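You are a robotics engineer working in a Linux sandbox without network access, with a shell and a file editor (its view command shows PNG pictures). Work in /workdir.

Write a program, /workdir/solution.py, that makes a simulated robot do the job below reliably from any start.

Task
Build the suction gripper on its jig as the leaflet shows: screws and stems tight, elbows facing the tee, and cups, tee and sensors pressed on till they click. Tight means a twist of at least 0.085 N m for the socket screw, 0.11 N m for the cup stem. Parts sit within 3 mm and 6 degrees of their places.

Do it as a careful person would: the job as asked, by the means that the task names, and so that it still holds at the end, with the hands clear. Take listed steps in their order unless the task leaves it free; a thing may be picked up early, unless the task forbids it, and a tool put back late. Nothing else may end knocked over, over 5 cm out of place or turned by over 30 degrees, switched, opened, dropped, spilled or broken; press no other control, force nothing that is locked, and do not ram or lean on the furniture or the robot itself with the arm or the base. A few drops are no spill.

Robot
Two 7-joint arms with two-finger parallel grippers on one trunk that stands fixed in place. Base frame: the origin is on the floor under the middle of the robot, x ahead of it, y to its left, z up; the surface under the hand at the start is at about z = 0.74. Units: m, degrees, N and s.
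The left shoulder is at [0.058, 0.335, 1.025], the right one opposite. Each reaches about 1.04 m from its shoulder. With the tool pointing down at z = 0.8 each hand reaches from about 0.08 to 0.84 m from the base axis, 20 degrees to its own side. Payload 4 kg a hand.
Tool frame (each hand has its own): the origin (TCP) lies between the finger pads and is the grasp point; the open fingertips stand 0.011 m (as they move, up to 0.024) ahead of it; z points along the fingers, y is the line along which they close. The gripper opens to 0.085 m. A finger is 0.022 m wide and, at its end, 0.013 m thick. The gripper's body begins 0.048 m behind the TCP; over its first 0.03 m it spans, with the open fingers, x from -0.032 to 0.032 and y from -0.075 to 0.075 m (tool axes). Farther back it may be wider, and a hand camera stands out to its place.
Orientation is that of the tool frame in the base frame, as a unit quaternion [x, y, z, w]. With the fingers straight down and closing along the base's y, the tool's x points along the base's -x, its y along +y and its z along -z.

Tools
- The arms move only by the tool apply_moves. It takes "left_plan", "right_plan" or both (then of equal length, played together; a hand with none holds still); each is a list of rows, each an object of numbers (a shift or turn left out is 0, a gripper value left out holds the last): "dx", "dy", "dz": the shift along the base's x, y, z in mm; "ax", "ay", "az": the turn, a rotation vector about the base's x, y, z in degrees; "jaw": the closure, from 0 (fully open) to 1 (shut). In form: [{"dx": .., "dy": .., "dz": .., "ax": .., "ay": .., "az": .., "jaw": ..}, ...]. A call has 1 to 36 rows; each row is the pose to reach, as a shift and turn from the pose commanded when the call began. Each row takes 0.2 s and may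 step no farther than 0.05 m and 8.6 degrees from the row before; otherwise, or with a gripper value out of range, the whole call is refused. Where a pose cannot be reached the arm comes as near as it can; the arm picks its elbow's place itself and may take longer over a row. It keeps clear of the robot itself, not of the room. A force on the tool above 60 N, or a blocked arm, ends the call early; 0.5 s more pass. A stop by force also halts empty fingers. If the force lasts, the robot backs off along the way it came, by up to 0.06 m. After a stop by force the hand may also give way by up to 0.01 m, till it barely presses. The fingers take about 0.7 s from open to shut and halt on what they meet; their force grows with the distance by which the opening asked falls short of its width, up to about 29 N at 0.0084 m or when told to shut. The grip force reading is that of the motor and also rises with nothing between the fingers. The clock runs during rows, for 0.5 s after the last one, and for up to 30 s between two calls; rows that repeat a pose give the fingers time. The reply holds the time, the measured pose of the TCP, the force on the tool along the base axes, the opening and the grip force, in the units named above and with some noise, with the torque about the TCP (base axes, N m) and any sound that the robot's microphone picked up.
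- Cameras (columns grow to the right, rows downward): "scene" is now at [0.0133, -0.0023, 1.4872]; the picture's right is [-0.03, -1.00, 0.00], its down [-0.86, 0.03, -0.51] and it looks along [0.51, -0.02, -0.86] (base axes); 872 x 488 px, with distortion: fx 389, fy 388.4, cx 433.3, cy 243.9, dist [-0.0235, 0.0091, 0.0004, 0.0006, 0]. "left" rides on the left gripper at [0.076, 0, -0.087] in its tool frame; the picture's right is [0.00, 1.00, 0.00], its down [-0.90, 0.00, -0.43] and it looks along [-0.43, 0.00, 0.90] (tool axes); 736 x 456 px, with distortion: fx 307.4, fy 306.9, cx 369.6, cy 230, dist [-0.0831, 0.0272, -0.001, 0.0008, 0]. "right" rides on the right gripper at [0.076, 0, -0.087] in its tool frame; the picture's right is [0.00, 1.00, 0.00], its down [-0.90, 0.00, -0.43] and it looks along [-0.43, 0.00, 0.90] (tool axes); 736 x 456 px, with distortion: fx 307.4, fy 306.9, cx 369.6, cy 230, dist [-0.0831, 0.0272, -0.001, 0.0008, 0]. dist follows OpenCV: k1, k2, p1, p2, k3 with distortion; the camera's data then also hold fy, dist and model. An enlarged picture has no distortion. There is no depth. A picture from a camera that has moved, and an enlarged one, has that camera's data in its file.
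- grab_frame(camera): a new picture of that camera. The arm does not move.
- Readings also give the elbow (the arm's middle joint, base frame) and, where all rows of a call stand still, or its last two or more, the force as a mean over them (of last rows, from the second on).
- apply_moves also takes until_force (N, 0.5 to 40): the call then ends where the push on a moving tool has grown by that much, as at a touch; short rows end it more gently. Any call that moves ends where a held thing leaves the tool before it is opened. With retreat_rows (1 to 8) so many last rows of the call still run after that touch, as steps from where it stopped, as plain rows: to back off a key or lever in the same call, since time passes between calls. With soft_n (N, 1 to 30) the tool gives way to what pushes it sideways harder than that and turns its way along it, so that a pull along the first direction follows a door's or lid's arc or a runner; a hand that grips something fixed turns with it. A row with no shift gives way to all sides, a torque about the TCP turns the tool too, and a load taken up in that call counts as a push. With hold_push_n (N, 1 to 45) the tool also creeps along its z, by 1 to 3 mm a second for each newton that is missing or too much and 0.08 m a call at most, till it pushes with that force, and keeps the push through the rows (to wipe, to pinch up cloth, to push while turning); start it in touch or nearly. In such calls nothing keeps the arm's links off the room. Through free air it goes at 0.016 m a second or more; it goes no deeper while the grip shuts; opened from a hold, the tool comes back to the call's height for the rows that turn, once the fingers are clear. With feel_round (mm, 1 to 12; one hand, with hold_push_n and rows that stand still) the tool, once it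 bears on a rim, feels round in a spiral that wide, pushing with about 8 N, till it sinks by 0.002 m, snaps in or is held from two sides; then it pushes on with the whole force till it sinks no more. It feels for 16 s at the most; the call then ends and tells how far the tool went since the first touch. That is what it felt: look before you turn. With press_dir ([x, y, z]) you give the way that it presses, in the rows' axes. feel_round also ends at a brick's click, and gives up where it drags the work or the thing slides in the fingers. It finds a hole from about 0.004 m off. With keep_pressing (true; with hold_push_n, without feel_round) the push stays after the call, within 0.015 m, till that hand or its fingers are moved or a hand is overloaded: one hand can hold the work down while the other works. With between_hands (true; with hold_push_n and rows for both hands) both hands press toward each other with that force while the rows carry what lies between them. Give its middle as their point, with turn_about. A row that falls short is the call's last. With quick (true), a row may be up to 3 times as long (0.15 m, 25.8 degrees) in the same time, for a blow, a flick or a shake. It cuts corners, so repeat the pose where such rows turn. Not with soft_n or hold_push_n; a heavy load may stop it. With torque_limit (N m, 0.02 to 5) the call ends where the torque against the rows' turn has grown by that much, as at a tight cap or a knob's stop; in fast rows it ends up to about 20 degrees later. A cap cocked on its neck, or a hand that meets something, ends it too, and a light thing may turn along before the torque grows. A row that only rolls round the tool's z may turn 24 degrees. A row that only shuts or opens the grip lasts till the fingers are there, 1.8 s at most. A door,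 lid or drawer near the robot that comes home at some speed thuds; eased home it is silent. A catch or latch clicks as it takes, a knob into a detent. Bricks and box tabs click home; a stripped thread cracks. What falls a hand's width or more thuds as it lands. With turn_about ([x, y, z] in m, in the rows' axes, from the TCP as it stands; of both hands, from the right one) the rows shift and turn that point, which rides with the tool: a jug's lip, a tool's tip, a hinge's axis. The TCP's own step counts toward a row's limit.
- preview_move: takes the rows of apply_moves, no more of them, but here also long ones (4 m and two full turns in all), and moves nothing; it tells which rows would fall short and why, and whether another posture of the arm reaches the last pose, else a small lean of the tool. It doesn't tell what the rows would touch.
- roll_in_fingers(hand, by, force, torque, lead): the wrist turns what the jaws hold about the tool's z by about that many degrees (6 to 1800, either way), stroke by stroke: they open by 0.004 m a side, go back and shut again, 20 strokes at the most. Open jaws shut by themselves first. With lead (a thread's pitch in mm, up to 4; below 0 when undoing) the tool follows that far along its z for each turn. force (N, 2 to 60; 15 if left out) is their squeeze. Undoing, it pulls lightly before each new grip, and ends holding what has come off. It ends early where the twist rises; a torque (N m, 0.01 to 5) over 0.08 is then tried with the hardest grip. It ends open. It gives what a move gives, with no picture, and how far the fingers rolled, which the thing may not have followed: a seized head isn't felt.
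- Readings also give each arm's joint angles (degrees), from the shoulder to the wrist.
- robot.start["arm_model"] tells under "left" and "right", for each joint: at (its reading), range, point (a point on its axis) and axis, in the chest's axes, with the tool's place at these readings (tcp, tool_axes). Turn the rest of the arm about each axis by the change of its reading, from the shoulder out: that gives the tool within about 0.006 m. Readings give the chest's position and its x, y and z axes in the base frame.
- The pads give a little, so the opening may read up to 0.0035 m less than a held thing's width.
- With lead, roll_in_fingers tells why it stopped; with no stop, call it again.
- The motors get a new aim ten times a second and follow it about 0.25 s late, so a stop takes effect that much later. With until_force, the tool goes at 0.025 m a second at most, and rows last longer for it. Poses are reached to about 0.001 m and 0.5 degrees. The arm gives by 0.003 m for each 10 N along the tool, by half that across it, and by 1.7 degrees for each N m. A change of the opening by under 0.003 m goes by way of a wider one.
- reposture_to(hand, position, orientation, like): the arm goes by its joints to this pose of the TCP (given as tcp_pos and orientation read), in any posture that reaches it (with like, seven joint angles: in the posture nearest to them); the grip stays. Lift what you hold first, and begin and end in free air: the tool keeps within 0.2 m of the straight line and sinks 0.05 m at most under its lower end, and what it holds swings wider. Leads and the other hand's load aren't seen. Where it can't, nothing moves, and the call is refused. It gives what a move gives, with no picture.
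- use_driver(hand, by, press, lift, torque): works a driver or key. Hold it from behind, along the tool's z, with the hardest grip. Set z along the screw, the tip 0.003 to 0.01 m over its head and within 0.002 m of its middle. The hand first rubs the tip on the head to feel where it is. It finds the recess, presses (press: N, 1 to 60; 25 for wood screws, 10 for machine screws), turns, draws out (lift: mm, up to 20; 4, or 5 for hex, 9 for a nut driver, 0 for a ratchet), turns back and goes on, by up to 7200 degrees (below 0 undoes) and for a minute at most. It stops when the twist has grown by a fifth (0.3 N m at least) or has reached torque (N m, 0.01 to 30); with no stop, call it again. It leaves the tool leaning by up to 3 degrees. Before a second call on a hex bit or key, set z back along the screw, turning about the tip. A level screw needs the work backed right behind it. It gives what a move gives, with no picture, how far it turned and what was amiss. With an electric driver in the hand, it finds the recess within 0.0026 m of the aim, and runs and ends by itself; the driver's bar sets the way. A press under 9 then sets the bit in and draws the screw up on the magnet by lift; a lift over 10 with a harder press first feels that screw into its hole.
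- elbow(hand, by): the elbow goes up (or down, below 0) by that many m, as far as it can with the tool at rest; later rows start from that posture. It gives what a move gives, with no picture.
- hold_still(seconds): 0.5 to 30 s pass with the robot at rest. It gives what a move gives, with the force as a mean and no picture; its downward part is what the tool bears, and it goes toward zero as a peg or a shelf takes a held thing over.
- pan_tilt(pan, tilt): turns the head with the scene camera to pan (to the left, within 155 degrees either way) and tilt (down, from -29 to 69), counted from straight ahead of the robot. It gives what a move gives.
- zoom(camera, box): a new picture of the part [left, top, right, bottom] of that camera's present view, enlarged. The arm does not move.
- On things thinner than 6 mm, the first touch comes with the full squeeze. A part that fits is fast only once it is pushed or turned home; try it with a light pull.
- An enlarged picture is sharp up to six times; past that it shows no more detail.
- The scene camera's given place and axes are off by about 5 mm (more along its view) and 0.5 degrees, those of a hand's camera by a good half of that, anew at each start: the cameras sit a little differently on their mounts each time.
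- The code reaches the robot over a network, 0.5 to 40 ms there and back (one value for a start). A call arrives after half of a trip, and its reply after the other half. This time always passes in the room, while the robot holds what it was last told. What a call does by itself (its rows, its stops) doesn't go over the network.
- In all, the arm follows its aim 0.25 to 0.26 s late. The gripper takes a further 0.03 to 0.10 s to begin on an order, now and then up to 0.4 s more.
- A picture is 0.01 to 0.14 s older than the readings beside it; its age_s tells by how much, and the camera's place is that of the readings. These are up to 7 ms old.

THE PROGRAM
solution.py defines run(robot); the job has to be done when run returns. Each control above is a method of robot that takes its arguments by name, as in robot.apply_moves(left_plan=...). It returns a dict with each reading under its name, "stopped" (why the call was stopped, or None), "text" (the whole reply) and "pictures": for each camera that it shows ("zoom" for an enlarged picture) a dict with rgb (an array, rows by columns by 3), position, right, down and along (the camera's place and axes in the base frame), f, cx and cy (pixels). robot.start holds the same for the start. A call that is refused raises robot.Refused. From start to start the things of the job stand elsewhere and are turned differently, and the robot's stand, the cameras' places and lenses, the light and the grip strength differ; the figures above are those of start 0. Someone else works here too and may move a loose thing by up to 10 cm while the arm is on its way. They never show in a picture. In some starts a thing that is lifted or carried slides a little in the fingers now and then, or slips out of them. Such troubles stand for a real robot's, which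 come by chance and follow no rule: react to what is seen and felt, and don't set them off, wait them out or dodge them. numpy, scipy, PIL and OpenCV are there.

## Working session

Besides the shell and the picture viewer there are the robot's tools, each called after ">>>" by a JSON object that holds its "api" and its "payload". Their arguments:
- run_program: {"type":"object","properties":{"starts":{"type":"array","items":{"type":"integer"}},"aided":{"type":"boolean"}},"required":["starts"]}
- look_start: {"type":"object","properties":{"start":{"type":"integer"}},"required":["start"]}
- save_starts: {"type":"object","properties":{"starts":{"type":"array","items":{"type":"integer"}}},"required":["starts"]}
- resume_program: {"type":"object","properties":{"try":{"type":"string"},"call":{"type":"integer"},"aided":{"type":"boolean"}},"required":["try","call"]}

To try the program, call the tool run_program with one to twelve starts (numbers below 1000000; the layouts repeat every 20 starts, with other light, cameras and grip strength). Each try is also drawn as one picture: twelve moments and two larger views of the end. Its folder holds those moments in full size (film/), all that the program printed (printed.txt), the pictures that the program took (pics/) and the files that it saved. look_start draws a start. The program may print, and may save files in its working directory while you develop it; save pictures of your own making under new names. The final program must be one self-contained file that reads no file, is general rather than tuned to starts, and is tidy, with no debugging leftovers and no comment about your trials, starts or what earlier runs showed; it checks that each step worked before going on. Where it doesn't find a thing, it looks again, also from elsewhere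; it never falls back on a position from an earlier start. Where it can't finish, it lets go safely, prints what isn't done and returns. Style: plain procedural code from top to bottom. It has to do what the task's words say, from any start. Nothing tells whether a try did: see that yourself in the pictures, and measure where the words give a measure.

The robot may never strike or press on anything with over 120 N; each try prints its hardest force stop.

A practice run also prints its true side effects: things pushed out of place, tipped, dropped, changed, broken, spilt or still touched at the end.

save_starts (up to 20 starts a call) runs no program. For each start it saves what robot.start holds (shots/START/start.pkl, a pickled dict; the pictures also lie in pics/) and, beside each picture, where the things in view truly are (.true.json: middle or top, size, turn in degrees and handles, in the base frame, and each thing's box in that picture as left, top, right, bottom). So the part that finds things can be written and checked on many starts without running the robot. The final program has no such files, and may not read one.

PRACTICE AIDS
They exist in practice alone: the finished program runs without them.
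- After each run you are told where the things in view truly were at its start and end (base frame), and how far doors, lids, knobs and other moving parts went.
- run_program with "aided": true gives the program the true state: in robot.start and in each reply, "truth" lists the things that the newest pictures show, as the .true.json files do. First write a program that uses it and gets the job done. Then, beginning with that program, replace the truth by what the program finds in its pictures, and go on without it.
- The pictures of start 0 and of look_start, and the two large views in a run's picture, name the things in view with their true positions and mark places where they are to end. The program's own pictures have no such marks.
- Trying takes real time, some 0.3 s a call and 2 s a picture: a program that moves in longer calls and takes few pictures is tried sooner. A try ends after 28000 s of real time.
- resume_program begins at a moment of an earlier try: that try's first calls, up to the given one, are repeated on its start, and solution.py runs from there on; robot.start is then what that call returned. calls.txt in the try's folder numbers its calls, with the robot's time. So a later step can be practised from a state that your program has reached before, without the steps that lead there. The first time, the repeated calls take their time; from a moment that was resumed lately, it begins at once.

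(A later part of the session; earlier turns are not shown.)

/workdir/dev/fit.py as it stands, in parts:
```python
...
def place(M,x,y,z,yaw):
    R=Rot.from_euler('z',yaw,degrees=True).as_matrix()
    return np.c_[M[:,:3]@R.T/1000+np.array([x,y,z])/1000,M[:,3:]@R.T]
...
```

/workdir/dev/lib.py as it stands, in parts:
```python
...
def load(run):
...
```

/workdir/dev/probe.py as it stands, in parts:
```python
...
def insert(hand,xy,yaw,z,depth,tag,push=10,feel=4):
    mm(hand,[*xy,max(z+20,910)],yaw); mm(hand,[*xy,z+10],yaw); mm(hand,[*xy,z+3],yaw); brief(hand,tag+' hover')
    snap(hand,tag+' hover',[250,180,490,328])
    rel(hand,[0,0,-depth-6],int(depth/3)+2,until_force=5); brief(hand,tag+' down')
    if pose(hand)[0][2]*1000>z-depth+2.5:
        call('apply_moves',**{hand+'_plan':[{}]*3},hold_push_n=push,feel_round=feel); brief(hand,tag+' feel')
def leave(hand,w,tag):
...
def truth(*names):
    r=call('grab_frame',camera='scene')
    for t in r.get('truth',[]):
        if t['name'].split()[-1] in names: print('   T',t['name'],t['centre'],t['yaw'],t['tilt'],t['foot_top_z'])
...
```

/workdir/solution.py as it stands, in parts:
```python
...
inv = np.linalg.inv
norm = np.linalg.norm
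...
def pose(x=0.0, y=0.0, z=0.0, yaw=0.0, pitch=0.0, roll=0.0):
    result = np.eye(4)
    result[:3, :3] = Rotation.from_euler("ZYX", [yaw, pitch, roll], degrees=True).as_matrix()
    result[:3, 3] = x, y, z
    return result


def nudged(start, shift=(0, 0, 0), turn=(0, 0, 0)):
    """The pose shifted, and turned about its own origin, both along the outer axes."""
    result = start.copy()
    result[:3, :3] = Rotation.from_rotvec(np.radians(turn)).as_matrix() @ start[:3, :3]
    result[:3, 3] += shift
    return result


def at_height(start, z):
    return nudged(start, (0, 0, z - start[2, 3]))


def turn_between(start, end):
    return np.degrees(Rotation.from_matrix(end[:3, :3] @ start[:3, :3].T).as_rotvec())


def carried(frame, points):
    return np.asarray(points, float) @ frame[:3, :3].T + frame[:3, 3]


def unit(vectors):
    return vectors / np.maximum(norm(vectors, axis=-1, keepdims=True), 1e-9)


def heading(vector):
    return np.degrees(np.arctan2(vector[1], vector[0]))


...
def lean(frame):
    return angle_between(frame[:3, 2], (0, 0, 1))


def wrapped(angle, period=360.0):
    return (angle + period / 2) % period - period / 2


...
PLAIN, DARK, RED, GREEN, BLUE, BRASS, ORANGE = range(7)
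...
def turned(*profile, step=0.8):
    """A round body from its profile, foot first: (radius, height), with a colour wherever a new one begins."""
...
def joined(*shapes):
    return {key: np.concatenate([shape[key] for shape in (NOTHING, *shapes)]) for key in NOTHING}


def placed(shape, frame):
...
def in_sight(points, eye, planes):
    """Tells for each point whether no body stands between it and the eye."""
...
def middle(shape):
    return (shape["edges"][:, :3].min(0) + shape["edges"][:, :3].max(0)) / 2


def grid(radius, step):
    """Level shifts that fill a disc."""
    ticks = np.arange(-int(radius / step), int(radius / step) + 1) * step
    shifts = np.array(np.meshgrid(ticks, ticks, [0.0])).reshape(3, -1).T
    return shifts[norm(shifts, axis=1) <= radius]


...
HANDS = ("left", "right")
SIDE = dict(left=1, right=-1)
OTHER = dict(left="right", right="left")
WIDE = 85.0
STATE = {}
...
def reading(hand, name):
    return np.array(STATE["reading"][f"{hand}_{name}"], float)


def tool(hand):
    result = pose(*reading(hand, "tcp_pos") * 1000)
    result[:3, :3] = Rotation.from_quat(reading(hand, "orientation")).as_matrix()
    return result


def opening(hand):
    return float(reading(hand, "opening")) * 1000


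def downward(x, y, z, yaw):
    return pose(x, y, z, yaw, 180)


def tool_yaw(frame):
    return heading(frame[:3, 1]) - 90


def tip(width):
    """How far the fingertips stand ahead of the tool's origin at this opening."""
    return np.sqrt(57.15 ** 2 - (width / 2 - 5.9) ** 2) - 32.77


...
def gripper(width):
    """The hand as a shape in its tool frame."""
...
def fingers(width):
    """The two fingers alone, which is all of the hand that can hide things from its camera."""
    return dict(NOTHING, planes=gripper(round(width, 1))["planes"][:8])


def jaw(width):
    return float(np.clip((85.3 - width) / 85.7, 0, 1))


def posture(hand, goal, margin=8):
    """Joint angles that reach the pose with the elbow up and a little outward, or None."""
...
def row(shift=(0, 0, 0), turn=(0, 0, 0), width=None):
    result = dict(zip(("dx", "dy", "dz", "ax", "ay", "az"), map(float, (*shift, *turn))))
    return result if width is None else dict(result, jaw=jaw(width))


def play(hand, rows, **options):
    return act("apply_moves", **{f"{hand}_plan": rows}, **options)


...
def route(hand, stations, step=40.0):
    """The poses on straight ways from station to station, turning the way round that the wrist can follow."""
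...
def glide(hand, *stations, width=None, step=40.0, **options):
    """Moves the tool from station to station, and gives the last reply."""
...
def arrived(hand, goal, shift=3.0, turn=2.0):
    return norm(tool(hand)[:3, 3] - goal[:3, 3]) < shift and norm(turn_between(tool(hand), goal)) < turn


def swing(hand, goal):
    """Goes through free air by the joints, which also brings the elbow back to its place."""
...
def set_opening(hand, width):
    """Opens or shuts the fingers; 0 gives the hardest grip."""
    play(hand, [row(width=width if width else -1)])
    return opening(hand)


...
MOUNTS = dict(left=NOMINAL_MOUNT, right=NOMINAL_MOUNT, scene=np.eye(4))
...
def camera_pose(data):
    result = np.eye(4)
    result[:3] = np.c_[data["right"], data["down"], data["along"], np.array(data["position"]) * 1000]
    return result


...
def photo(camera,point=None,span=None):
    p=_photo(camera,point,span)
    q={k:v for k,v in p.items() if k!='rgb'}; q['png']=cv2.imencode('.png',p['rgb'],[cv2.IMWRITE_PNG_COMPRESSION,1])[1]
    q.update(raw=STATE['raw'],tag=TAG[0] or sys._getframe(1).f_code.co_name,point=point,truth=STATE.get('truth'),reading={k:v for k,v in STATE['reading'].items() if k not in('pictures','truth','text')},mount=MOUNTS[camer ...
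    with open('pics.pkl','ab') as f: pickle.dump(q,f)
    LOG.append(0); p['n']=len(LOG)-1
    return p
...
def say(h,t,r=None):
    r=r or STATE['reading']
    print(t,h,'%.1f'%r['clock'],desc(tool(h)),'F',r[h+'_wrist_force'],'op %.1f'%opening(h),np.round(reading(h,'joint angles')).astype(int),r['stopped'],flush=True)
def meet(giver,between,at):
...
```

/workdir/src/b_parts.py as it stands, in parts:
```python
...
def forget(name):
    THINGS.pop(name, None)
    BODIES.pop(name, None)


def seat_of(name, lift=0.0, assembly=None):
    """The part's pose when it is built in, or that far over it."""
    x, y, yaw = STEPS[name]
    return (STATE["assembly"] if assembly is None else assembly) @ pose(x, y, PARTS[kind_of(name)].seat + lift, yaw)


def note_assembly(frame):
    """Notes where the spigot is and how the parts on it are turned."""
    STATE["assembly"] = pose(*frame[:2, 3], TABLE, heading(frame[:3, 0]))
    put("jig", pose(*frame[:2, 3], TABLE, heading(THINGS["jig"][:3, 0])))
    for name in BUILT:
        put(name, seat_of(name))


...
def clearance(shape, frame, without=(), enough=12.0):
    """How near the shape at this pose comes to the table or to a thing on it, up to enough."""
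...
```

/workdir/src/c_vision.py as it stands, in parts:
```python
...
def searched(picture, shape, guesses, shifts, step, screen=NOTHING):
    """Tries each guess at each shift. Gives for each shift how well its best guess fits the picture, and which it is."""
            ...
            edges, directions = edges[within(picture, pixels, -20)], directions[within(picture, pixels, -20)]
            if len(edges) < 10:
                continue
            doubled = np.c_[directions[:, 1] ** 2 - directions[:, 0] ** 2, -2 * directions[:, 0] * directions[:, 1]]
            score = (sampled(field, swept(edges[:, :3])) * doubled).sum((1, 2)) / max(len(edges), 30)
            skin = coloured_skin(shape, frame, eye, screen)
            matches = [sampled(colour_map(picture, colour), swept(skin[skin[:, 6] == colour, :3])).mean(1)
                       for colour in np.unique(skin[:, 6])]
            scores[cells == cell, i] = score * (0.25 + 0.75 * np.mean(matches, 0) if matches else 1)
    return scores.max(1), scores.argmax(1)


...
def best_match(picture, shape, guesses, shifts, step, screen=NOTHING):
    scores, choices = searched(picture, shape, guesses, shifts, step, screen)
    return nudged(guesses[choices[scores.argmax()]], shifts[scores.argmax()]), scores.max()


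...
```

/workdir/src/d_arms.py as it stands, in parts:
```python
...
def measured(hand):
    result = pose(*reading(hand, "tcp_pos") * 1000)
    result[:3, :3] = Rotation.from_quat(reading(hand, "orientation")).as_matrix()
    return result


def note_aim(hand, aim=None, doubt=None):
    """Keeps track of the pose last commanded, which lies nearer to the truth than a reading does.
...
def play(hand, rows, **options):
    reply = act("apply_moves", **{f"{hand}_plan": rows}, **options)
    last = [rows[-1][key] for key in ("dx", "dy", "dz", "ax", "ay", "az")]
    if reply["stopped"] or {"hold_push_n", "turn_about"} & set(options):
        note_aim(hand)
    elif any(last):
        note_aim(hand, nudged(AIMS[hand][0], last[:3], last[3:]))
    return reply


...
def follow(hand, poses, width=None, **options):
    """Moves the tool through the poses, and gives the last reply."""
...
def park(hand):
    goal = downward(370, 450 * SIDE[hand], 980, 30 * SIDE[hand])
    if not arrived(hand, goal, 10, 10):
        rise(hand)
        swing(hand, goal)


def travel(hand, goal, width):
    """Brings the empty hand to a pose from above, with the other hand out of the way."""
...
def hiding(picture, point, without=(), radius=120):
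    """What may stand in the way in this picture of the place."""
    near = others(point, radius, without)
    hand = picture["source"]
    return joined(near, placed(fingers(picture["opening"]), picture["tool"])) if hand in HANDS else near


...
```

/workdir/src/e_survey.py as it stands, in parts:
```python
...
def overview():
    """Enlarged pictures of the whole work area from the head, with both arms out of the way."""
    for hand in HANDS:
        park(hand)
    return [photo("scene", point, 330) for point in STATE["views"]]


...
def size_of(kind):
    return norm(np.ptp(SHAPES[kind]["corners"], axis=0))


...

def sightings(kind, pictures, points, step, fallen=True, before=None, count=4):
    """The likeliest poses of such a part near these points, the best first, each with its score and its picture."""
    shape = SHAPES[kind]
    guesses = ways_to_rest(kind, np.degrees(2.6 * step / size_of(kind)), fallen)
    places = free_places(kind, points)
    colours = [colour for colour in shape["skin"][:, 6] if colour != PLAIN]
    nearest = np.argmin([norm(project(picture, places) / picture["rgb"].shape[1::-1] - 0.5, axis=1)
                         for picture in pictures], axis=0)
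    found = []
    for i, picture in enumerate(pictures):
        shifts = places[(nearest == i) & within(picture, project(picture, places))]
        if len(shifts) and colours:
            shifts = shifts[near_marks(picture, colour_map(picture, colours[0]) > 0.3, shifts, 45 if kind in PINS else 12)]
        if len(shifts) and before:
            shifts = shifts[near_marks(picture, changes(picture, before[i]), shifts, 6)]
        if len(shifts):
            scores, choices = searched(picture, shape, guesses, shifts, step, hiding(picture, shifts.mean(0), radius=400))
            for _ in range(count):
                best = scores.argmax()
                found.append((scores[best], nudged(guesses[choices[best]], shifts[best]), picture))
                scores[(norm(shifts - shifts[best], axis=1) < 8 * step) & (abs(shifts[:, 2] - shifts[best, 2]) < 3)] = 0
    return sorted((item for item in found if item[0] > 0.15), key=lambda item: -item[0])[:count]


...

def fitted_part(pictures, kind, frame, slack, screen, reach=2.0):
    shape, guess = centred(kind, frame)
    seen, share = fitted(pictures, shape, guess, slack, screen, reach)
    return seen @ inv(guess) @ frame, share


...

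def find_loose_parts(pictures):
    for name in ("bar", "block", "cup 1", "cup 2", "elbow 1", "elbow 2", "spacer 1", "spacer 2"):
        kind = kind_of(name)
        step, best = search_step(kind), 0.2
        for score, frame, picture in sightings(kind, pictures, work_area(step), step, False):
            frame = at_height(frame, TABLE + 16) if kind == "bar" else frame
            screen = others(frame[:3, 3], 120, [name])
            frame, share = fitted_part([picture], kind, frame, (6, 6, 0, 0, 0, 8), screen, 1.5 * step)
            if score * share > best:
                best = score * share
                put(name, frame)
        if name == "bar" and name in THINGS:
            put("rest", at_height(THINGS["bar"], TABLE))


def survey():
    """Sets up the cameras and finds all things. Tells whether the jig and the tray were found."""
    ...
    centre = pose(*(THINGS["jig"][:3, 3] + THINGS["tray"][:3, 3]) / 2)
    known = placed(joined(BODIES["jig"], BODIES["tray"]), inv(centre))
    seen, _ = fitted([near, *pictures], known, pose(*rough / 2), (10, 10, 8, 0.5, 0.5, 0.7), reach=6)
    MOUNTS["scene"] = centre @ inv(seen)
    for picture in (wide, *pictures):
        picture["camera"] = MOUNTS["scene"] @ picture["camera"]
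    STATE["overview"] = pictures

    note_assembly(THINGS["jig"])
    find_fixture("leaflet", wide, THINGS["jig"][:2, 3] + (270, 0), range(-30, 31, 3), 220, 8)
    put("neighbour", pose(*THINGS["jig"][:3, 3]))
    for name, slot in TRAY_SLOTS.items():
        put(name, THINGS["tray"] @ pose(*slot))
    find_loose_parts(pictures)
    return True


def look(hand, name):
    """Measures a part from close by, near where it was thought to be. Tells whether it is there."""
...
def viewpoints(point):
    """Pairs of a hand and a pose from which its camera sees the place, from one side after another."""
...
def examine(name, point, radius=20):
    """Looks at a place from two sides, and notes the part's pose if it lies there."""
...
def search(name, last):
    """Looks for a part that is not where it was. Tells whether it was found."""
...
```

```bash
cd /workdir && python3 - <<'E'
p='src/c_vision.py'; s=open(p).read()
s=s.replace('''            scores[cells == cell, i] = score * (0.25 + 0.75 * np.mean(matches, 0) if matches else 1)
''','''            fit = np.mean(matches, 0) if matches else float((shape["skin"][:, 6] == PLAIN).all())
            scores[cells == cell, i] = score * (0.25 + 0.75 * fit)
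''')
open(p,'w').write(s)
p='src/e_survey.py'; s=open(p).read()
s=s.replace('''            scores, choices = searched(picture, shape, guesses, shifts, step, hiding(picture, shifts.mean(0), radius=400))
            for _ in range(count):
                best = scores.argmax()
                found.append((scores[best], nudged(guesses[choices[best]], shifts[best]), picture))
''','''            screen = hiding(picture, shifts.mean(0), radius=400)
            scores, choices = searched(picture, shape, guesses, shifts, step, screen)
            for _ in range(4 * count):
                best = scores.argmax()
                frame = nudged(guesses[choices[best]], shifts[best])
                if in_sight(carried(frame, shape["corners"]), picture["camera"][:3, 3], screen["planes"]).mean() > 0.4:
                    found.append((scores[best], frame, picture))
''')
open(p,'w').write(s)
E
cat > src/f_grips.py <<'E'


# ---------------------------------------------------------------- choosing a grip

# use: what is to be done with the part once it is lifted; spare: how much wider the fingers are on their way to it.
Grip = collections.namedtuple("Grip", "use hand pose width spare")
AMPLE = 4.5


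def room(shape, frame, without=()):
    """How much room the shape has at this pose, leaving aside a surface just under it."""
    if clearance(shape, frame, without, 1.0) < 0.3:
        return 0.0
    return clearance(shape, nudged(frame, (0, 0, 4)), without, AMPLE)


def roomiest(options, measure):
    """From pairs of a cost and an option: the cheapest option with ample room, or else the roomiest, or None."""
    best, most = None, 0.5
    for _, option in sorted(options, key=lambda pair: pair[0]):
        space = measure(option)
        if space > most + 0.3:
            best, most = option, space
        if most > AMPLE - 0.4:
            break
    return best


def wrist_cost(hand, name, angles):
    """Favours the middle of the wrist's range, or for a threaded part the end from which it has a long turn."""
    return 0.3 * abs(SIDE[hand] * angles[6] - (-120 if kind_of(name) in THREADS else 20))


def placing(hand, name, held, width):
    """The best way for the part to sit in this hand at its seat, as its turn about its own axis; None without one."""
    kind, options = kind_of(name), []
    seat = seat_of(name, THREADS[kind].length if kind in THREADS else 0)
    for turn in range(0, 360, PARTS[kind].period):
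        goal = seat @ pose(yaw=turn) @ inv(held)
        angles = posture(hand, goal, 20)
        if angles is not None:
            crosswise = 0 if kind in THREADS else 40 * abs(goal[:3, 1] @ seat[:3, 0])
            options.append((wrist_cost(hand, name, angles) + crosswise, turn))
    return roomiest(options, lambda turn: room(gripper(round(width) + 8), seat @ pose(yaw=turn) @ inv(held), [name]))


def hold_at(name, ends):
    """For fingertips at this pose: the tool's pose and the part's width between the pads; None if they get no hold."""
    x, y, z = carried(inv(ends), BODIES[name]["edges"][:, :3]).T
    touched, firm = y[(abs(x) < 11) & (z < 0)], y[(abs(x) < 9.5) & (z < -1.2)]
    if len(firm) and np.ptp(touched) - np.ptp(firm) < 0.25 and 5 < np.ptp(touched) < 68:
        return ends @ pose(0, (touched.max() + touched.min()) / 2, -tip(np.ptp(touched))), np.ptp(touched)
    return None


def holds_from_top(name):
    """The holds with which the part can be built in, each with its cost."""
    part = PARTS[kind_of(name)]
    for closing in range(0, 360, part.closings):
        for aside in (0,) if kind_of(name) in THREADS else (0, -5, 5):
            ends = THINGS[name] @ pose(z=part.grip, yaw=closing, pitch=180) @ pose(x=aside)
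            yield 15 * abs(aside), hold_at(name, ends)


def holds_from_above(name, point, directions, tilts, asides):
    """Holds round a point of the part that reach as deep as its support allows, each with its cost."""
    floor = BODIES[name]["corners"][:, 2].min() + 1.0
    for across in directions:
        if abs(across[2]) < 0.6:
            ahead = unit(across * across[2] - (0, 0, 1))
            level = np.vstack([np.c_[np.cross(across, ahead), across, ahead, point], (0, 0, 0, 1)])
            for tilt, aside in itertools.product(tilts, asides):
                ends = level @ pose(pitch=tilt) @ pose(x=aside)
                bite = min((ends[2, 3] - 11 * abs(ends[2, 0]) - 18 * abs(ends[2, 1]) - floor) / -ends[2, 2], 7.0)
                hold = hold_at(name, ends @ pose(z=bite)) or hold_at(name, ends @ pose(z=bite - 2))
                yield 0.4 * abs(tilt) + 3 * abs(aside) + 100 * abs(across[2]) + 4 * (7 - bite), hold


def closing_directions(name):
    step = min(PARTS[kind_of(name)].closings, 90)
    return [(THINGS[name] @ pose(yaw=closing))[:3, 1] for closing in range(0, 360, step)]


def holds_for_hand_over(name):
    """Holds across the foot of a lying pin, which leave its top free for the other hand."""
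    point = carried(THINGS[name], (0, 0, PARTS[kind_of(name)].grip - 15))
    return holds_from_above(name, point, closing_directions(name), (0,), (0,))


def tilt_to_set_down(kind, held):
    """The tool's tilt that lays a pin flat, or brings another part nearest to upright; and the angle still wanting."""
    tilts = np.arange(-50, 51, 5)
    wanting = np.array([abs(lean(pose(pitch=180 + tilt) @ held) - 90 * (kind in PINS)) for tilt in tilts])
    best = np.argmin(np.maximum(wanting, 5) + 0.05 * abs(tilts))
    return tilts[best], wanting[best]


def holds_to_set_down(name):
    kind, axis = kind_of(name), THINGS[name][:3, 2]
    asides = (0, -4, 4, -8, 8) + ((-45, 45) if kind == "bar" else ())
    directions = closing_directions(name)[::2 if PARTS[kind].closings < 90 else 1] + [axis, -axis]
    for cost, hold in holds_from_above(name, BODIES[name]["centre"], directions, range(-60, 61, 15), asides):
        if hold:
            yield cost + 2 * max(tilt_to_set_down(kind, inv(hold[0]) @ THINGS[name])[1], 15), hold


def room_for(name, grip):
    """How much room the hand has for this grip, on its way there and, if it builds the part in, at the seat."""
    hand_open, space = gripper(round(grip.width + grip.spare)), AMPLE
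    way = [grip.pose @ pose(z=-back) for back in (0, 35, 70)]
    for frame in (*way, nudged(way[-1], (0, 0, 50))):
        space = min(space, room(hand_open, frame, [name]))
        if not space:
            return 0.0
    if grip.use == "build in" and placing(grip.hand, name, inv(grip.pose) @ THINGS[name], grip.width) is None:
        return 0.0
    if posture(grip.hand, at_height(way[-1], TRAVEL)) is None:
        return 0.0
    return min(space, room(gripper(round(grip.width)), grip.pose, [name]))


def choose_grip(name):
    """The best grip on the part as it lies, or None."""
    kind, tilt = kind_of(name), lean(THINGS[name])
    uses = [("build in", holds_from_top)] * int(tilt < 40)
    uses += [("hand over", holds_for_hand_over)] * int(kind in PINS and abs(tilt - 90) < 13)
    for use, holds in (*uses, ("set down", holds_to_set_down)):
        options = []
        for (cost, hold), hand in itertools.product(holds(name), HANDS):
            angles = posture(hand, hold[0], 15) if hold else None
            if angles is not None:
                cost += wrist_cost(hand, name if use == "build in" else "bar", angles)
                cost += 0.5 * max(SIDE[hand] * (THINGS["jig"][1, 3] - 40 - hold[0][1, 3]), 0)
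                options += [(cost + extra, Grip(use, hand, *hold, spare)) for spare, extra in ((14, 0), (7, 60))]
        grip = roomiest(options, lambda grip: room_for(name, grip))
        if grip:
            return grip
    return None
E
cat > src/g_handling.py <<'E'


# ---------------------------------------------------------------- picking up and carrying

# The part in the fingers: its name, the hand, its pose in the tool's frame and its width between the pads.
LOAD = {}


def holding():
    hand = LOAD["hand"]
    return opening(hand) > max(LOAD["width"] - 4, 2.5) and reading(hand, "gripper_force") > 8


def load_pose():
    return tool(LOAD["hand"]) @ LOAD["pose"]


def load_shape():
    return joined(gripper(round(LOAD["width"])), placed(SHAPES[kind_of(LOAD["name"])], LOAD["pose"]))


def close_on(hand, width):
    """Shuts the fingers, and tells whether they met something of that width."""
    return max(width - 4, 2.5) < set_opening(hand, 0) < width + 3


def withdraw(hand, width, back=None):
    """Opens the fingers and draws the tool back along its own axis."""
    set_opening(hand, min(width, WIDE))
    glide(hand, AIMS[hand][0] @ pose(z=-(back or (70 if lean(tool(hand)) < 170 else 35))))


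def pick(name, grip):
    """Looks at the part, grips it and lifts it. Tells whether it is in the hand."""
    hand, before = grip.hand, THINGS[name]
    far, near = grip.pose @ pose(z=-70), grip.pose @ pose(z=-35)
    if not travel(hand, far, grip.width + grip.spare):
        return False
    glide(hand, near)
    if not look(hand, name):
        forget(name)
        glide(hand, far)
        return False
    goal = THINGS[name] @ inv(before) @ grip.pose
    if norm(goal[:3, 3] - grip.pose[:3, 3]) > 6 or norm(turn_between(grip.pose, goal)) > 10:
        glide(hand, far)
        return False
    glide(hand, goal @ pose(z=-30))
    glide(hand, goal, step=5, until_force=6)
    if not (arrived(hand, goal) and close_on(hand, grip.width)):
        forget(name)
        withdraw(hand, grip.width + grip.spare)
        return False
    held = inv(goal) @ THINGS[name]
    held = nudged(held, ((inv(tool(hand)) @ THINGS[name])[:3, 3] - held[:3, 3]) * (1, 0, 1))
    LOAD.update(name=name, hand=hand, pose=held, prior=held, width=grip.width)
    forget(name)
    way = (0, 0, 14) if lean(goal) > 170 else 60 * unit(np.array([0, 0, 0.2]) - goal[:3, 2])
    glide(hand, nudged(AIMS[hand][0], way), step=4, until_force=15)
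    return True


def clear_height(shape, frame):
    """The lowest height, from the pose's own upward, at which the shape passes over all things."""
    z = frame[2, 3] + max(TABLE + 24 - carried(frame, shape["corners"])[:, 2].min(), 0)
    while z < TRAVEL + 40:
        space = clearance(shape, at_height(frame, z), enough=8)
        if space >= 8:
            break
        z += max(8 - space, 5)
    return z


def carry(goal):
    """Takes the held part to a pose of the tool, over the things on the way. Tells whether it got there."""
    hand, shape = LOAD["hand"], load_shape()
    for _ in range(3):
        angles = posture(hand, goal)
        if angles is None or not holding():
            return False
        start = AIMS[hand][0]
        spin = SIDE[hand] * (reading(hand, "joint angles") - angles)[[4, 6]].sum()
        way = [start] + route(start, goal, 20, spin)
        heights = [clear_height(shape, at_height(frame, min(start[2, 3], goal[2, 3]))) for frame in way]
        heights = ndimage.maximum_filter1d(heights, 3, mode="nearest")
        heights = [max(heights - 25 * abs(np.arange(len(way)) - i)) for i in range(len(way))]
        way = [at_height(frame, z) for frame, z in zip(way, heights)]
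        way[-1] = at_height(goal, max(heights[-1], goal[2, 3]))
        follow(hand, route(start, way[0], 20) + way[:-1] + route(way[-2], way[-1]) + route(way[-1], goal, 20))
        if arrived(hand, goal):
            return holding()
    return False


def measure_load(picture):
    """Finds how the part sits in the fingers from that hand's picture. Tells whether it was seen."""
    pads = pose(z=tip(LOAD["width"]) - 5)
    shape = placed(SHAPES[kind_of(LOAD["name"])], inv(pads) @ LOAD["prior"])
    view, screen = dict(picture, camera=MOUNTS[LOAD["hand"]]), fingers(picture["opening"])
    slack = (0.9, 0.25, 0.45, 0.5, 1.2, 0.5)
    seen, share = fitted([view], shape, LOAD["pose"] @ inv(LOAD["prior"]) @ pads, slack, screen, 1.5, pads)
    if share < 0.6:
        shifts = np.array([(x, 0, z) for x in np.arange(-4, 4.1, 0.8) for z in np.arange(-6, 12, 0.8)])
        guesses = [nudged(pads, turn=(0, a, 0)) for a in range(-24, 25, 3)]
        scores, choices = searched(view, shape, guesses, shifts, 0.8, screen)
        best = np.argmax(scores - 0.015 * abs(shifts[:, 0]) - 0.002 * abs(shifts[:, 2]))
        slid = nudged(guesses[choices[best]], shifts[best])
        other, other_share = fitted([view], shape, slid, slack, screen, 1.5)
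        if other_share > share + 0.1:
            seen, share, pads = other, other_share, pads
            LOAD["prior"] = slid @ inv(pads) @ LOAD["prior"]
            LOAD["pose"] = seen @ inv(slid) @ LOAD["prior"]
            return share > 0.4
    LOAD["pose"] = seen @ inv(pads) @ LOAD["prior"]
    return share > 0.4


def set_down():
    """Puts the held part on a free place of the mat, upright if it can, or flat if it is a pin."""
    name, hand, shape = LOAD["name"], LOAD["hand"], load_shape()
    kind, options = kind_of(name), []
    tilt, _ = tilt_to_set_down(kind, LOAD["pose"])
    reach = size_of(kind) / 2 + 35
    for x, y, turn in itertools.product(range(-50, 131, 45), range(-300, 301, 50), (0, 45, -45, 90, -90, 180)):
        goal = downward(*THINGS["jig"][:2, 3] + (x, y), 0, tool_yaw(tool(hand)) + turn) @ pose(pitch=tilt)
        goal = nudged(goal, (0, 0, TABLE + 1 - carried(goal, shape["corners"])[:, 2].min()))
        options.append((norm(goal[:3, 3] - tool(hand)[:3, 3]) + abs(turn), goal))
    spot = turned((reach, 1), (reach, 30), step=4)
    goal = roomiest(options, lambda goal: posture(hand, goal, 20) is not None
                    and room(spot, pose(*(goal @ LOAD["pose"])[:2, 3], TABLE)) > 4
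                    and min(room(shape, goal), room(shape, goal @ pose(z=-70))))
    if goal is not None and carry(nudged(goal, (0, 0, 10))):
        glide(hand, nudged(goal, (0, 0, -1.5)), step=1.5, until_force=3)
    point = carried(load_pose(), middle(SHAPES[kind]))
    withdraw(hand, LOAD["width"] + 16)
    return examine(name, np.array([*point[:2], TABLE + 8]), 30)


def meeting(name):
    """Poses at which the pin can pass to the other hand: the giver's, and the taker's in the pin's frame."""
    giver, part, options = LOAD["hand"], PARTS[kind_of(name)], []
    shape = load_shape()
    for x, y, z in itertools.product((40, 100, -10), (-190, -240, -140), range(90, 200, 20)):
        pin = pose(*THINGS["jig"][:3, 3] + (x, y, z), roll=45 * SIDE[giver])
        give = min((pin @ pose(yaw=spin) @ inv(LOAD["pose"]) for spin in range(0, 360, 5)), key=lambda frame: frame[2, 2])
        for closing in range(0, 360, max(part.closings, 90)):
            options.append((z + 0.1 * abs(x - 40) + 0.1 * abs(y + 190), (give, closing)))

    def taking(closing):
        across = carried(inv(LOAD["pose"]), [(0, 0, 0), (0, 1, 0)])
        closing += 0 if name == "tee" else heading(across[1] - across[0])
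        return pose(z=part.grip, yaw=closing, pitch=180) @ pose(z=-tip(top_width(name)))

    def space(option):
        give, take = option[0], option[0] @ LOAD["pose"] @ taking(option[1])
        if posture(giver, give, 15) is None or posture(OTHER[giver], take, 15) is None:
            return 0.0
        return min(clearance(shape, give), clearance(gripper(30), take), clearance(gripper(30), take @ pose(z=-60))) - 7.5

    best = roomiest(options, space)
    return best and (best[0], taking(best[1]))


def top_width(name):
    edges = SHAPES[kind_of(name)]["edges"]
    return np.ptp(edges[edges[:, 2] > PARTS[kind_of(name)].grip, 1])


def hand_over():
    """Passes a pin that is held across its foot to the other hand, which takes it by its top."""
    name, giver, taker = LOAD["name"], LOAD["hand"], OTHER[LOAD["hand"]]
    plan, width = meeting(name), top_width(name)
    if not plan or not carry(plan[0]):
        return False
    goal = load_pose() @ plan[1]
    swing(taker, at_height(goal @ pose(z=-120), TRAVEL))
    glide(taker, goal @ pose(z=-120), goal @ pose(z=-35), width=width + 14)
    if holding():
        glide(taker, goal, step=4, until_force=6)
    if not (holding() and arrived(taker, goal) and close_on(taker, width)):
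        withdraw(taker, width + 14, 120)
        park(taker)
        return False
    withdraw(giver, LOAD["width"] + 12, 120)
    park(giver)
    LOAD.update(hand=taker, pose=inv(plan[1]), prior=inv(plan[1]), width=width)
    return True
E
cat > src/h_building.py <<'E'


# ---------------------------------------------------------------- building in

def sight_assembly(picture, name, screen):
    """Finds in a hand's picture what the part goes on. Gives the assembly's pose as seen there, or None."""
    names = ["jig"] if name in ("block", "bar") else BUILT
    base = STATE["assembly"]
    shape = placed(joined(*(BODIES[other] for other in names)), inv(base))
    if names is BUILT:
        screen = joined(screen, BODIES["jig"])
    else:
        screen = joined(screen, *(BODIES[other] for other in BUILT))
    turns = np.arange(-4.5, 4.6, 0.75) if names is BUILT else [0]
    guess, _ = best_match(picture, shape, [nudged(base, turn=(0, 0, a)) for a in turns], grid(3, 1), 1, screen)
    seen, share = fitted([picture], shape, guess, (2, 2, 0.4, 0.1, 0.1, 1), screen, 1.5)
    if share < 0.35:
        return None
    if names is not BUILT:
        seen = seen @ pose(yaw=-turn_between(base, seen)[2])
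    note_assembly(seen)
    return seen


def view_of(hand, name):
    """A picture of the part's place on the assembly."""
    part = PARTS[kind_of(name)]
    return photo(hand, seat_of(name, part.entry - part.seat)[:3, 3], 210 if name in ("block", "bar") else 130)


def push_down(depth, force):
    hand = LOAD["hand"]
    glide(hand, nudged(AIMS[hand][0], (0, 0, -depth)), step=1.2, until_force=force)


def is_fast(hand):
    """Tries the held part with a light pull."""
    start = AIMS[hand][0]
    for _ in range(7):
        play(hand, [row((0, 0, 0.9))] * 3)
        if reading(hand, "mean force")[2] < -1.8:
            glide(hand, start)
            return True
    return False


def press_till_click(hand):
    most = 0.7 * float(reading(hand, "gripper_force"))
    for force in np.linspace(8, most, 5):
        if STATE["clicked"] or not holding():
            break
        play(hand, [row()] * 5, hold_push_n=force)
    return STATE["clicked"] or (holding() and is_fast(hand))


def about(hand, point):
    return ((point - AIMS[hand][0][:3, 3]) / 1000).tolist()


def start_thread(hand):
    """Gives the held part its first turn under a light push, and tells whether the thread has caught."""
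    start = AIMS[hand][0]
    angle = np.clip((160 - SIDE[hand] * reading(hand, "joint angles")[6]) / 0.9, 60, 295)
    play(hand, [row(turn=(0, 0, -angle * part)) for part in np.linspace(0, 1, 37)[1:]],
         hold_push_n=4, turn_about=about(hand, load_pose()[:3, 3]))
    if holding() and is_fast(hand):
        return True
    follow(hand, route(AIMS[hand][0], nudged(start, (0, 0, 14)), spin=-turn_between(start, AIMS[hand][0])[2] % 360))
    return False


def insert():
    """Brings the held part to its seat and puts it in: home, clicked, or with its thread caught."""
    name, hand = LOAD["name"], LOAD["hand"]
    kind = kind_of(name)
    part = PARTS[kind]
    depth = part.entry - part.seat
    turn = placing(hand, name, LOAD["pose"], LOAD["width"])

    def tool_over(assembly, height):
        return seat_of(name, depth + height, assembly) @ pose(yaw=turn) @ inv(LOAD["pose"])

    if turn is None or not carry(tool_over(None, 9)):
        return False
    STATE["clicked"] = False
    for attempt in range(7):
        if not holding():
            return False
        picture = view_of(hand, name)
        measure_load(picture)
        assembly = sight_assembly(picture, name, placed(load_shape(), picture["tool"]))
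        if lean(LOAD["pose"]) < 150:
            return False
        entry = seat_of(name, depth, assembly)
        glide(hand, tool_over(assembly, 3))
        push_down(depth + 5, 4 if kind == "cup" else 5)
        sunk = entry[2, 3] - load_pose()[2, 3]
        if sunk < -1.5:
            for key in ("pose", "prior"):
                LOAD[key] = nudged(LOAD[key], (0, 0, -sunk))
        elif sunk < part.inside and attempt >= 2 and holding():
            play(hand, [row()] * 3, hold_push_n=6 if kind == "cup" else 9, feel_round=3)
        elif 3 < sunk < depth - 1.5 and kind not in THREADS and holding():
            push_down(depth + 2 - sunk, 8)
        if not holding():
            return False
        if entry[2, 3] - load_pose()[2, 3] >= part.inside:
            if start_thread(hand) if kind in THREADS else press_till_click(hand) if kind in CLICKING else True:
                return True
        start = AIMS[hand][0]
        glide(hand, nudged(start, (0, 0, entry[2, 3] + 9 - load_pose()[2, 3])), step=4)
        glide(hand, tool_over(assembly, 9))
    return False


def rolling(angle, sink=0.0):
    """Rows that roll a tool that points down, counter-clockwise as seen from above."""
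    count = int(abs(angle) / 24) + 1
    return [row((0, 0, -sink * part), (0, 0, angle * part)) for part in np.arange(1, count + 1) / count]


def run_down(hand, name):
    """Turns a part down its thread in long strokes, with a grip so light that it slips at the end."""
    kind, width = kind_of(name), top_width(name)
    height = TABLE + (95.4 if kind == "screw" else PARTS[kind].entry + PARTS[kind].grip - 3)
    set_opening(hand, width + 8)
    glide(hand, downward(*seat_of(name)[:2, 3], height + tip(width) - 0.8, tool_yaw(tool(hand))))
    for _ in range(THREADS[kind].strokes):
        back = rolling(np.clip(SIDE[hand] * reading(hand, "joint angles")[6] + 150, 10, 320), -0.8)
        play(hand, back + [dict(back[-1], jaw=jaw(width - 6))])
        if opening(hand) < width - 3:
            break
        stroke = rolling(-300, 0.8)
        play(hand, stroke + [dict(stroke[-1], jaw=jaw(width + 8))])
    set_opening(hand, width + 8)
    glide(hand, nudged(AIMS[hand][0], (0, 0, 4)))
    play(hand, rolling(SIDE[hand] * reading(hand, "joint angles")[6]))


def twist(hand, axis):
    """The twist in N m with which the gripped part resists being tightened."""
    lever = np.array(about(hand, axis))
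    return (reading(hand, "ft_torque") - np.cross(lever, reading(hand, "wrist_force")))[2]


def tighten(hand, name):
    """Tightens a screw by its head or a stem by its hexagon, and tells whether the twist was reached.

    The screw is held off the middle of the pads and turned in short strokes, as the dowels stand beside it.
    """
    kind, seat = kind_of(name), seat_of(name)
    width, spare, height, aside, sweep = (9.0, 7, 15.3, 7, 52) if kind == "screw" else (18.0, 10, 14.5, 0, 100)
    facing = wrapped(heading(seat[:3, 0]) - tool_yaw(tool(hand)), 180) + tool_yaw(tool(hand))
    level = downward(*seat[:2, 3], seat[2, 3] + height + tip(width), facing)
    level = level @ pose(x=aside * np.sign(level[:3, 0] @ (seat[:3, 3] - STATE["assembly"][:3, 3])))
    centre = pose(*seat[:3, 3])
    wanted = 1.7 * THREADS[kind].tight
    set_opening(hand, width + spare)
    for stroke in range(30):
        left = sweep - 7 * (stroke % 3)
        start = centre @ pose(yaw=left - sweep / 2) @ inv(centre) @ level
        glide(hand, *([at_height(start, tool(hand)[2, 3])] if stroke == 0 else []), start, step=6)
        if not close_on(hand, width):
            break
        reply = play(hand, [row(turn=(0, 0, -angle)) for angle in np.arange(3, left + 1, 3)],
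                     turn_about=about(hand, seat[:3, 3]), torque_limit=THREADS[kind].tight)
        while reply["stopped"] and turn_between(level, tool(hand))[2] > -sweep / 2:
            play(hand, [row(turn=(0, 0, -2.5))], turn_about=about(hand, seat[:3, 3]))
            twists = [twist(hand, seat[:3, 3])]
            while wanted < np.mean(twists) and len(twists) < 3:
                act("hold_still", seconds=0.5)
                twists.append(twist(hand, seat[:3, 3]))
            if wanted < np.mean(twists):
                return True
        if reply["stopped"]:
            wanted = max(0.92 * wanted, 1.3 * THREADS[kind].tight)
        set_opening(hand, width + spare)
    return False


def seen_on_assembly(hand, name):
    """The part's pose at or over its seat, as this hand's camera sees it; None if it does not."""
    kind = kind_of(name)
    picture = view_of(hand, name)
    own = placed(fingers(picture["opening"]), picture["tool"])
    assembly = sight_assembly(picture, name, joined(own, placed(SHAPES[kind], seat_of(name))))
    if assembly is None:
        return None
    seat = seat_of(name, 0, assembly)
    screen = hiding(picture, seat[:3, 3], [name])
    lifts = np.arange(-1, PARTS[kind].entry - PARTS[kind].seat + 2)
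    span = 0 if kind in ROUND else 30 if kind in ("stem", "elbow") else 6
    turns = np.linspace(-span, span, 1 + 2 * int(span * size_of(kind) / 200))
    frame, _ = best_match(picture, SHAPES[kind], [nudged(seat, turn=(0, 0, a)) for a in turns],
                          np.outer(lifts, (0, 0, 1)), 1, screen)
    frame, share = fitted([picture], SHAPES[kind], frame, (0.3, 0.3, 2, 0.5, 0.5, 4), screen, 1.5)
    return frame if share > 0.5 else None


def confirm(hand, name):
    """Looks whether the part sits in its place, from other sides too if need be, and notes what it sees."""
    views = itertools.islice(viewpoints(seat_of(name, size_of(kind_of(name)) / 2)[:3, 3]), 3)
    frame = seen_on_assembly(hand, name)
    while frame is None or abs(frame[2, 3] - seat_of(name)[2, 3]) > 2:
        hand, goal = next(views, (None, None))
        if hand is None:
            if frame is not None:
                put(name, frame)
            return False
        travel(hand, goal, WIDE)
        frame = seen_on_assembly(hand, name)
    BUILT.append(name)
    note_assembly(frame if name in ("block", "bar") else STATE["assembly"])
    return True


def build_in(name):
    """Fetches a part from wherever it is and builds it in. Tells whether it sits in its place."""
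    last = BODIES[name]["centre"] if name in THINGS else THINGS["jig"][:3, 3]
    for _ in range(16):
        if name not in THINGS and not (search(name, last) or search(name, last)):
            return False
        last, grip = BODIES[name]["centre"], choose_grip(name)
        if grip is None:
            forget(name)
        if grip is None or not pick(name, grip):
            continue
        ready = grip.use == "build in" or (grip.use == "hand over" and hand_over())
        done = ready and insert()
        hand = LOAD["hand"]
        last = np.array([*load_pose()[:2, 3], TABLE + 20])
        if done:
            if kind_of(name) in THREADS:
                run_down(hand, name)
                done = tighten(hand, name)
            withdraw(hand, opening(hand) + 9)
            if confirm(hand, name):
                return done
        elif holding():
            set_down()
    return False
E
cat > src/z_run.py <<'E'


def run(robot):
    STATE["robot"] = robot
    act("hold_still", seconds=0.5)
    for hand in HANDS:
        note_aim(hand)
    left_to_do = list(STEPS)
    if survey():
        while left_to_do and build_in(left_to_do[0]):
            left_to_do.pop(0)
    for hand in HANDS:
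        park(hand)
    print("Not built in: " + ", ".join(left_to_do) if left_to_do else "The gripper is built.")
E
cat > dev/hooks.py <<'E'

# ---- dev hooks
import pickle,sys,time,traceback
OUT=open('out.txt','w',buffering=1); DEPTH=[0]; NPIC=[0]; TAG=['']
def desc(T): return '(%.1f %.1f %.1f y%.1f l%.1f)'%(*T[:3,3],heading(T[:3,0]),lean(T))
def short(v):
    if isinstance(v,np.ndarray): return desc(v) if v.shape==(4,4) else str(np.round(v,1).tolist()) if v.size<8 else 'arr'
    if isinstance(v,(float,np.floating)): return '%.2f'%v
    if isinstance(v,dict): return 'pic%d'%v['n'] if 'n' in v else '.'
    if isinstance(v,(list,tuple)): return '['+' '.join(short(x) for x in v[:6])+']'
    return str(v)
def log(*a): print('%6.1f'%STATE.get('reading',{}).get('clock',0),' '*DEPTH[0]+' '.join(x if isinstance(x,str) else short(x) for x in a),file=OUT)
_photo=photo; _act=act; NCALL=[0]
def act(control,**kw):
    r=_act(control,**kw); NCALL[0]+=1
    if control=='zoom': STATE['raw']=camera_pose(r['pictures']['zoom'])
    if 'truth' in r and control in('zoom','grab_frame'): STATE['truth']=r['truth']
    heard=[l for l in r['text'].splitlines() if 'heard' in l]
    if control!='zoom' and (r['stopped'] or heard or 'hold_push_n' in kw):
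        h=kw.get('hand') or ('left' if 'left_plan' in kw else 'right')
        log('! #%d'%NCALL[0],h,measured(h),'F',reading(h,'wrist_force'),'op',opening(h),*heard,str(r['stopped'] or '').replace('the force on the tool changed by as much as was asked','force').replace('; the commanded pose is now the measured','')[:110],str({k:round(float(v),1) for k,v in kw.items() if k in('hold_push_n','feel_round')} or ''))
    return r
def photo(camera,point=None,span=None):
    p=_photo(camera,point,span)
    q={k:v for k,v in p.items() if k!='rgb'}; q['png']=cv2.imencode('.jpg',p['rgb'],[cv2.IMWRITE_JPEG_QUALITY,97])[1]
    q.update(raw=STATE['raw'],tag=TAG[0] or sys._getframe(1).f_code.co_name,point=point,truth=STATE.get('truth'),reading={k:v for k,v in STATE['reading'].items() if k not in('pictures','truth','text')},mount=MOUNTS[camera].copy(),
      things=dict(THINGS),load=dict(LOAD),built=list(BUILT),assembly=STATE.get('assembly'),n=NPIC[0],call=NCALL[0])
    with open('pics.pkl','ab') as f: pickle.dump(q,f)
    p['n']=NPIC[0]; NPIC[0]+=1
    return p
def truth_near(name,point):
    word={'dowel':'pin'}.get(kind_of(name),kind_of(name))
    c=[t for t in STATE.get('truth') or [] if t['name'].endswith(word)]
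    if not c: return ''
    t=min(c,key=lambda t:norm(np.array(t['centre'])*1000-point))
    return 'TRUE %s y%s t%s'%(short(np.array(t['centre'])*1000-point),t['yaw'],t['tilt'])
def traced(fname,enter=True,after=None):
    f=globals()[fname]
    def g(*a,**k):
        if enter: log('>',fname,'#%d'%NCALL[0],*a)
        DEPTH[0]+=1; t=time.process_time()
        try: r=f(*a,**k)
        finally: DEPTH[0]-=1
        t=time.process_time()-t
        log('<',fname,*(() if enter else a[:3]),'=',r,*(after(r,*a) if after else ()),'%.0fs'%t if t>2 else '')
        return r
    globals()[fname]=g
def _mid(name,T): return carried(T,middle(SHAPES[kind_of(name)]))
def _where(name): return (THINGS[name],truth_near(name,BODIES[name]['centre'])) if name in THINGS else ()
for n in 'survey build_in search hand_over set_down insert tighten run_down'.split(): traced(n)
for n in 'calibrate find_fixture measure_fixture choose_grip pick carry is_fast start_thread press_till_click confirm sight_assembly'.split(): traced(n,False)
traced('look',False,lambda r,h,n:_where(n)); traced('examine',True,lambda r,n,*a:_where(n))
traced('find_loose_parts',False,lambda r,p:[x for n in THINGS if n not in TRAY_SLOTS for x in ('\n          ',n,THINGS[n])])
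traced('measure_load',False,lambda r,p:(LOAD['pose'],'prior',LOAD['prior'],truth_near(LOAD['name'],_mid(LOAD['name'],load_pose()))))
traced('seen_on_assembly',False,lambda r,h,n:('seat',seat_of(n),truth_near(n,_mid(n,seat_of(n)))))
traced('push_down',False,lambda r,*a:('foot',load_pose()))
_twist=twist
def twist(h,a):
    r=_twist(h,a); log('twist',r,'yaw',tool_yaw(tool(h)),'op',opening(h)); return r
_fitted=fitted; _best=best_match; _sight=sightings
def fitted(pictures,*a,**k):
    r=_fitted(pictures,*a,**k)
    who=sys._getframe(1).f_code.co_name
    if who!='fitted_part' or sys._getframe(2).f_code.co_name=='examine': log('  fit',who,pictures,'share',r[1])
    return r
def sightings(kind,pictures,*a,**k):
    r=_sight(kind,pictures,*a,**k)
    if sys._getframe(1).f_code.co_name!='find_loose_parts': log('  sightings',pictures,*[x for s,f,_ in r for x in (s,f)])
    return r
E
cat > dev/main.py <<'E'

_run=run
def run(robot):
    try: _run(robot)
    except Exception:
        traceback.print_exc(file=OUT); raise
    log('end', *BUILT)
E
cat > dev/mk.sh <<'E'
#!/bin/sh
cd /workdir; cat $(ls src/[a-z]_*.py) dev/hooks.py ${1:-dev/main.py} > solution.py; python3 -m py_compile solution.py
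E
dev/mk.sh; python3 -m pyflakes solution.py 2>/dev/null | head; python3 - <<'E'
import pickle
s=pickle.load(open('/workdir/shots/0/start.pkl','rb')); print(s.keys())
E
```

```text
dict_keys(['stopped', 'text', 'clock', 'left_tcp_pos', 'left_orientation', 'left_wrist_force', 'left_ft_torque', 'left_opening', 'left_gripper_force', 'left_joint angles', 'left_elbow', 'right_tcp_pos', 'right_orientation', 'right_wrist_force', 'right_ft_torque', 'right_opening', 'right_gripper_force', 'right_joint angles', 'right_elbow', 'chest position', 'chest axes', 'head pan, tilt', 'pictures'])
```

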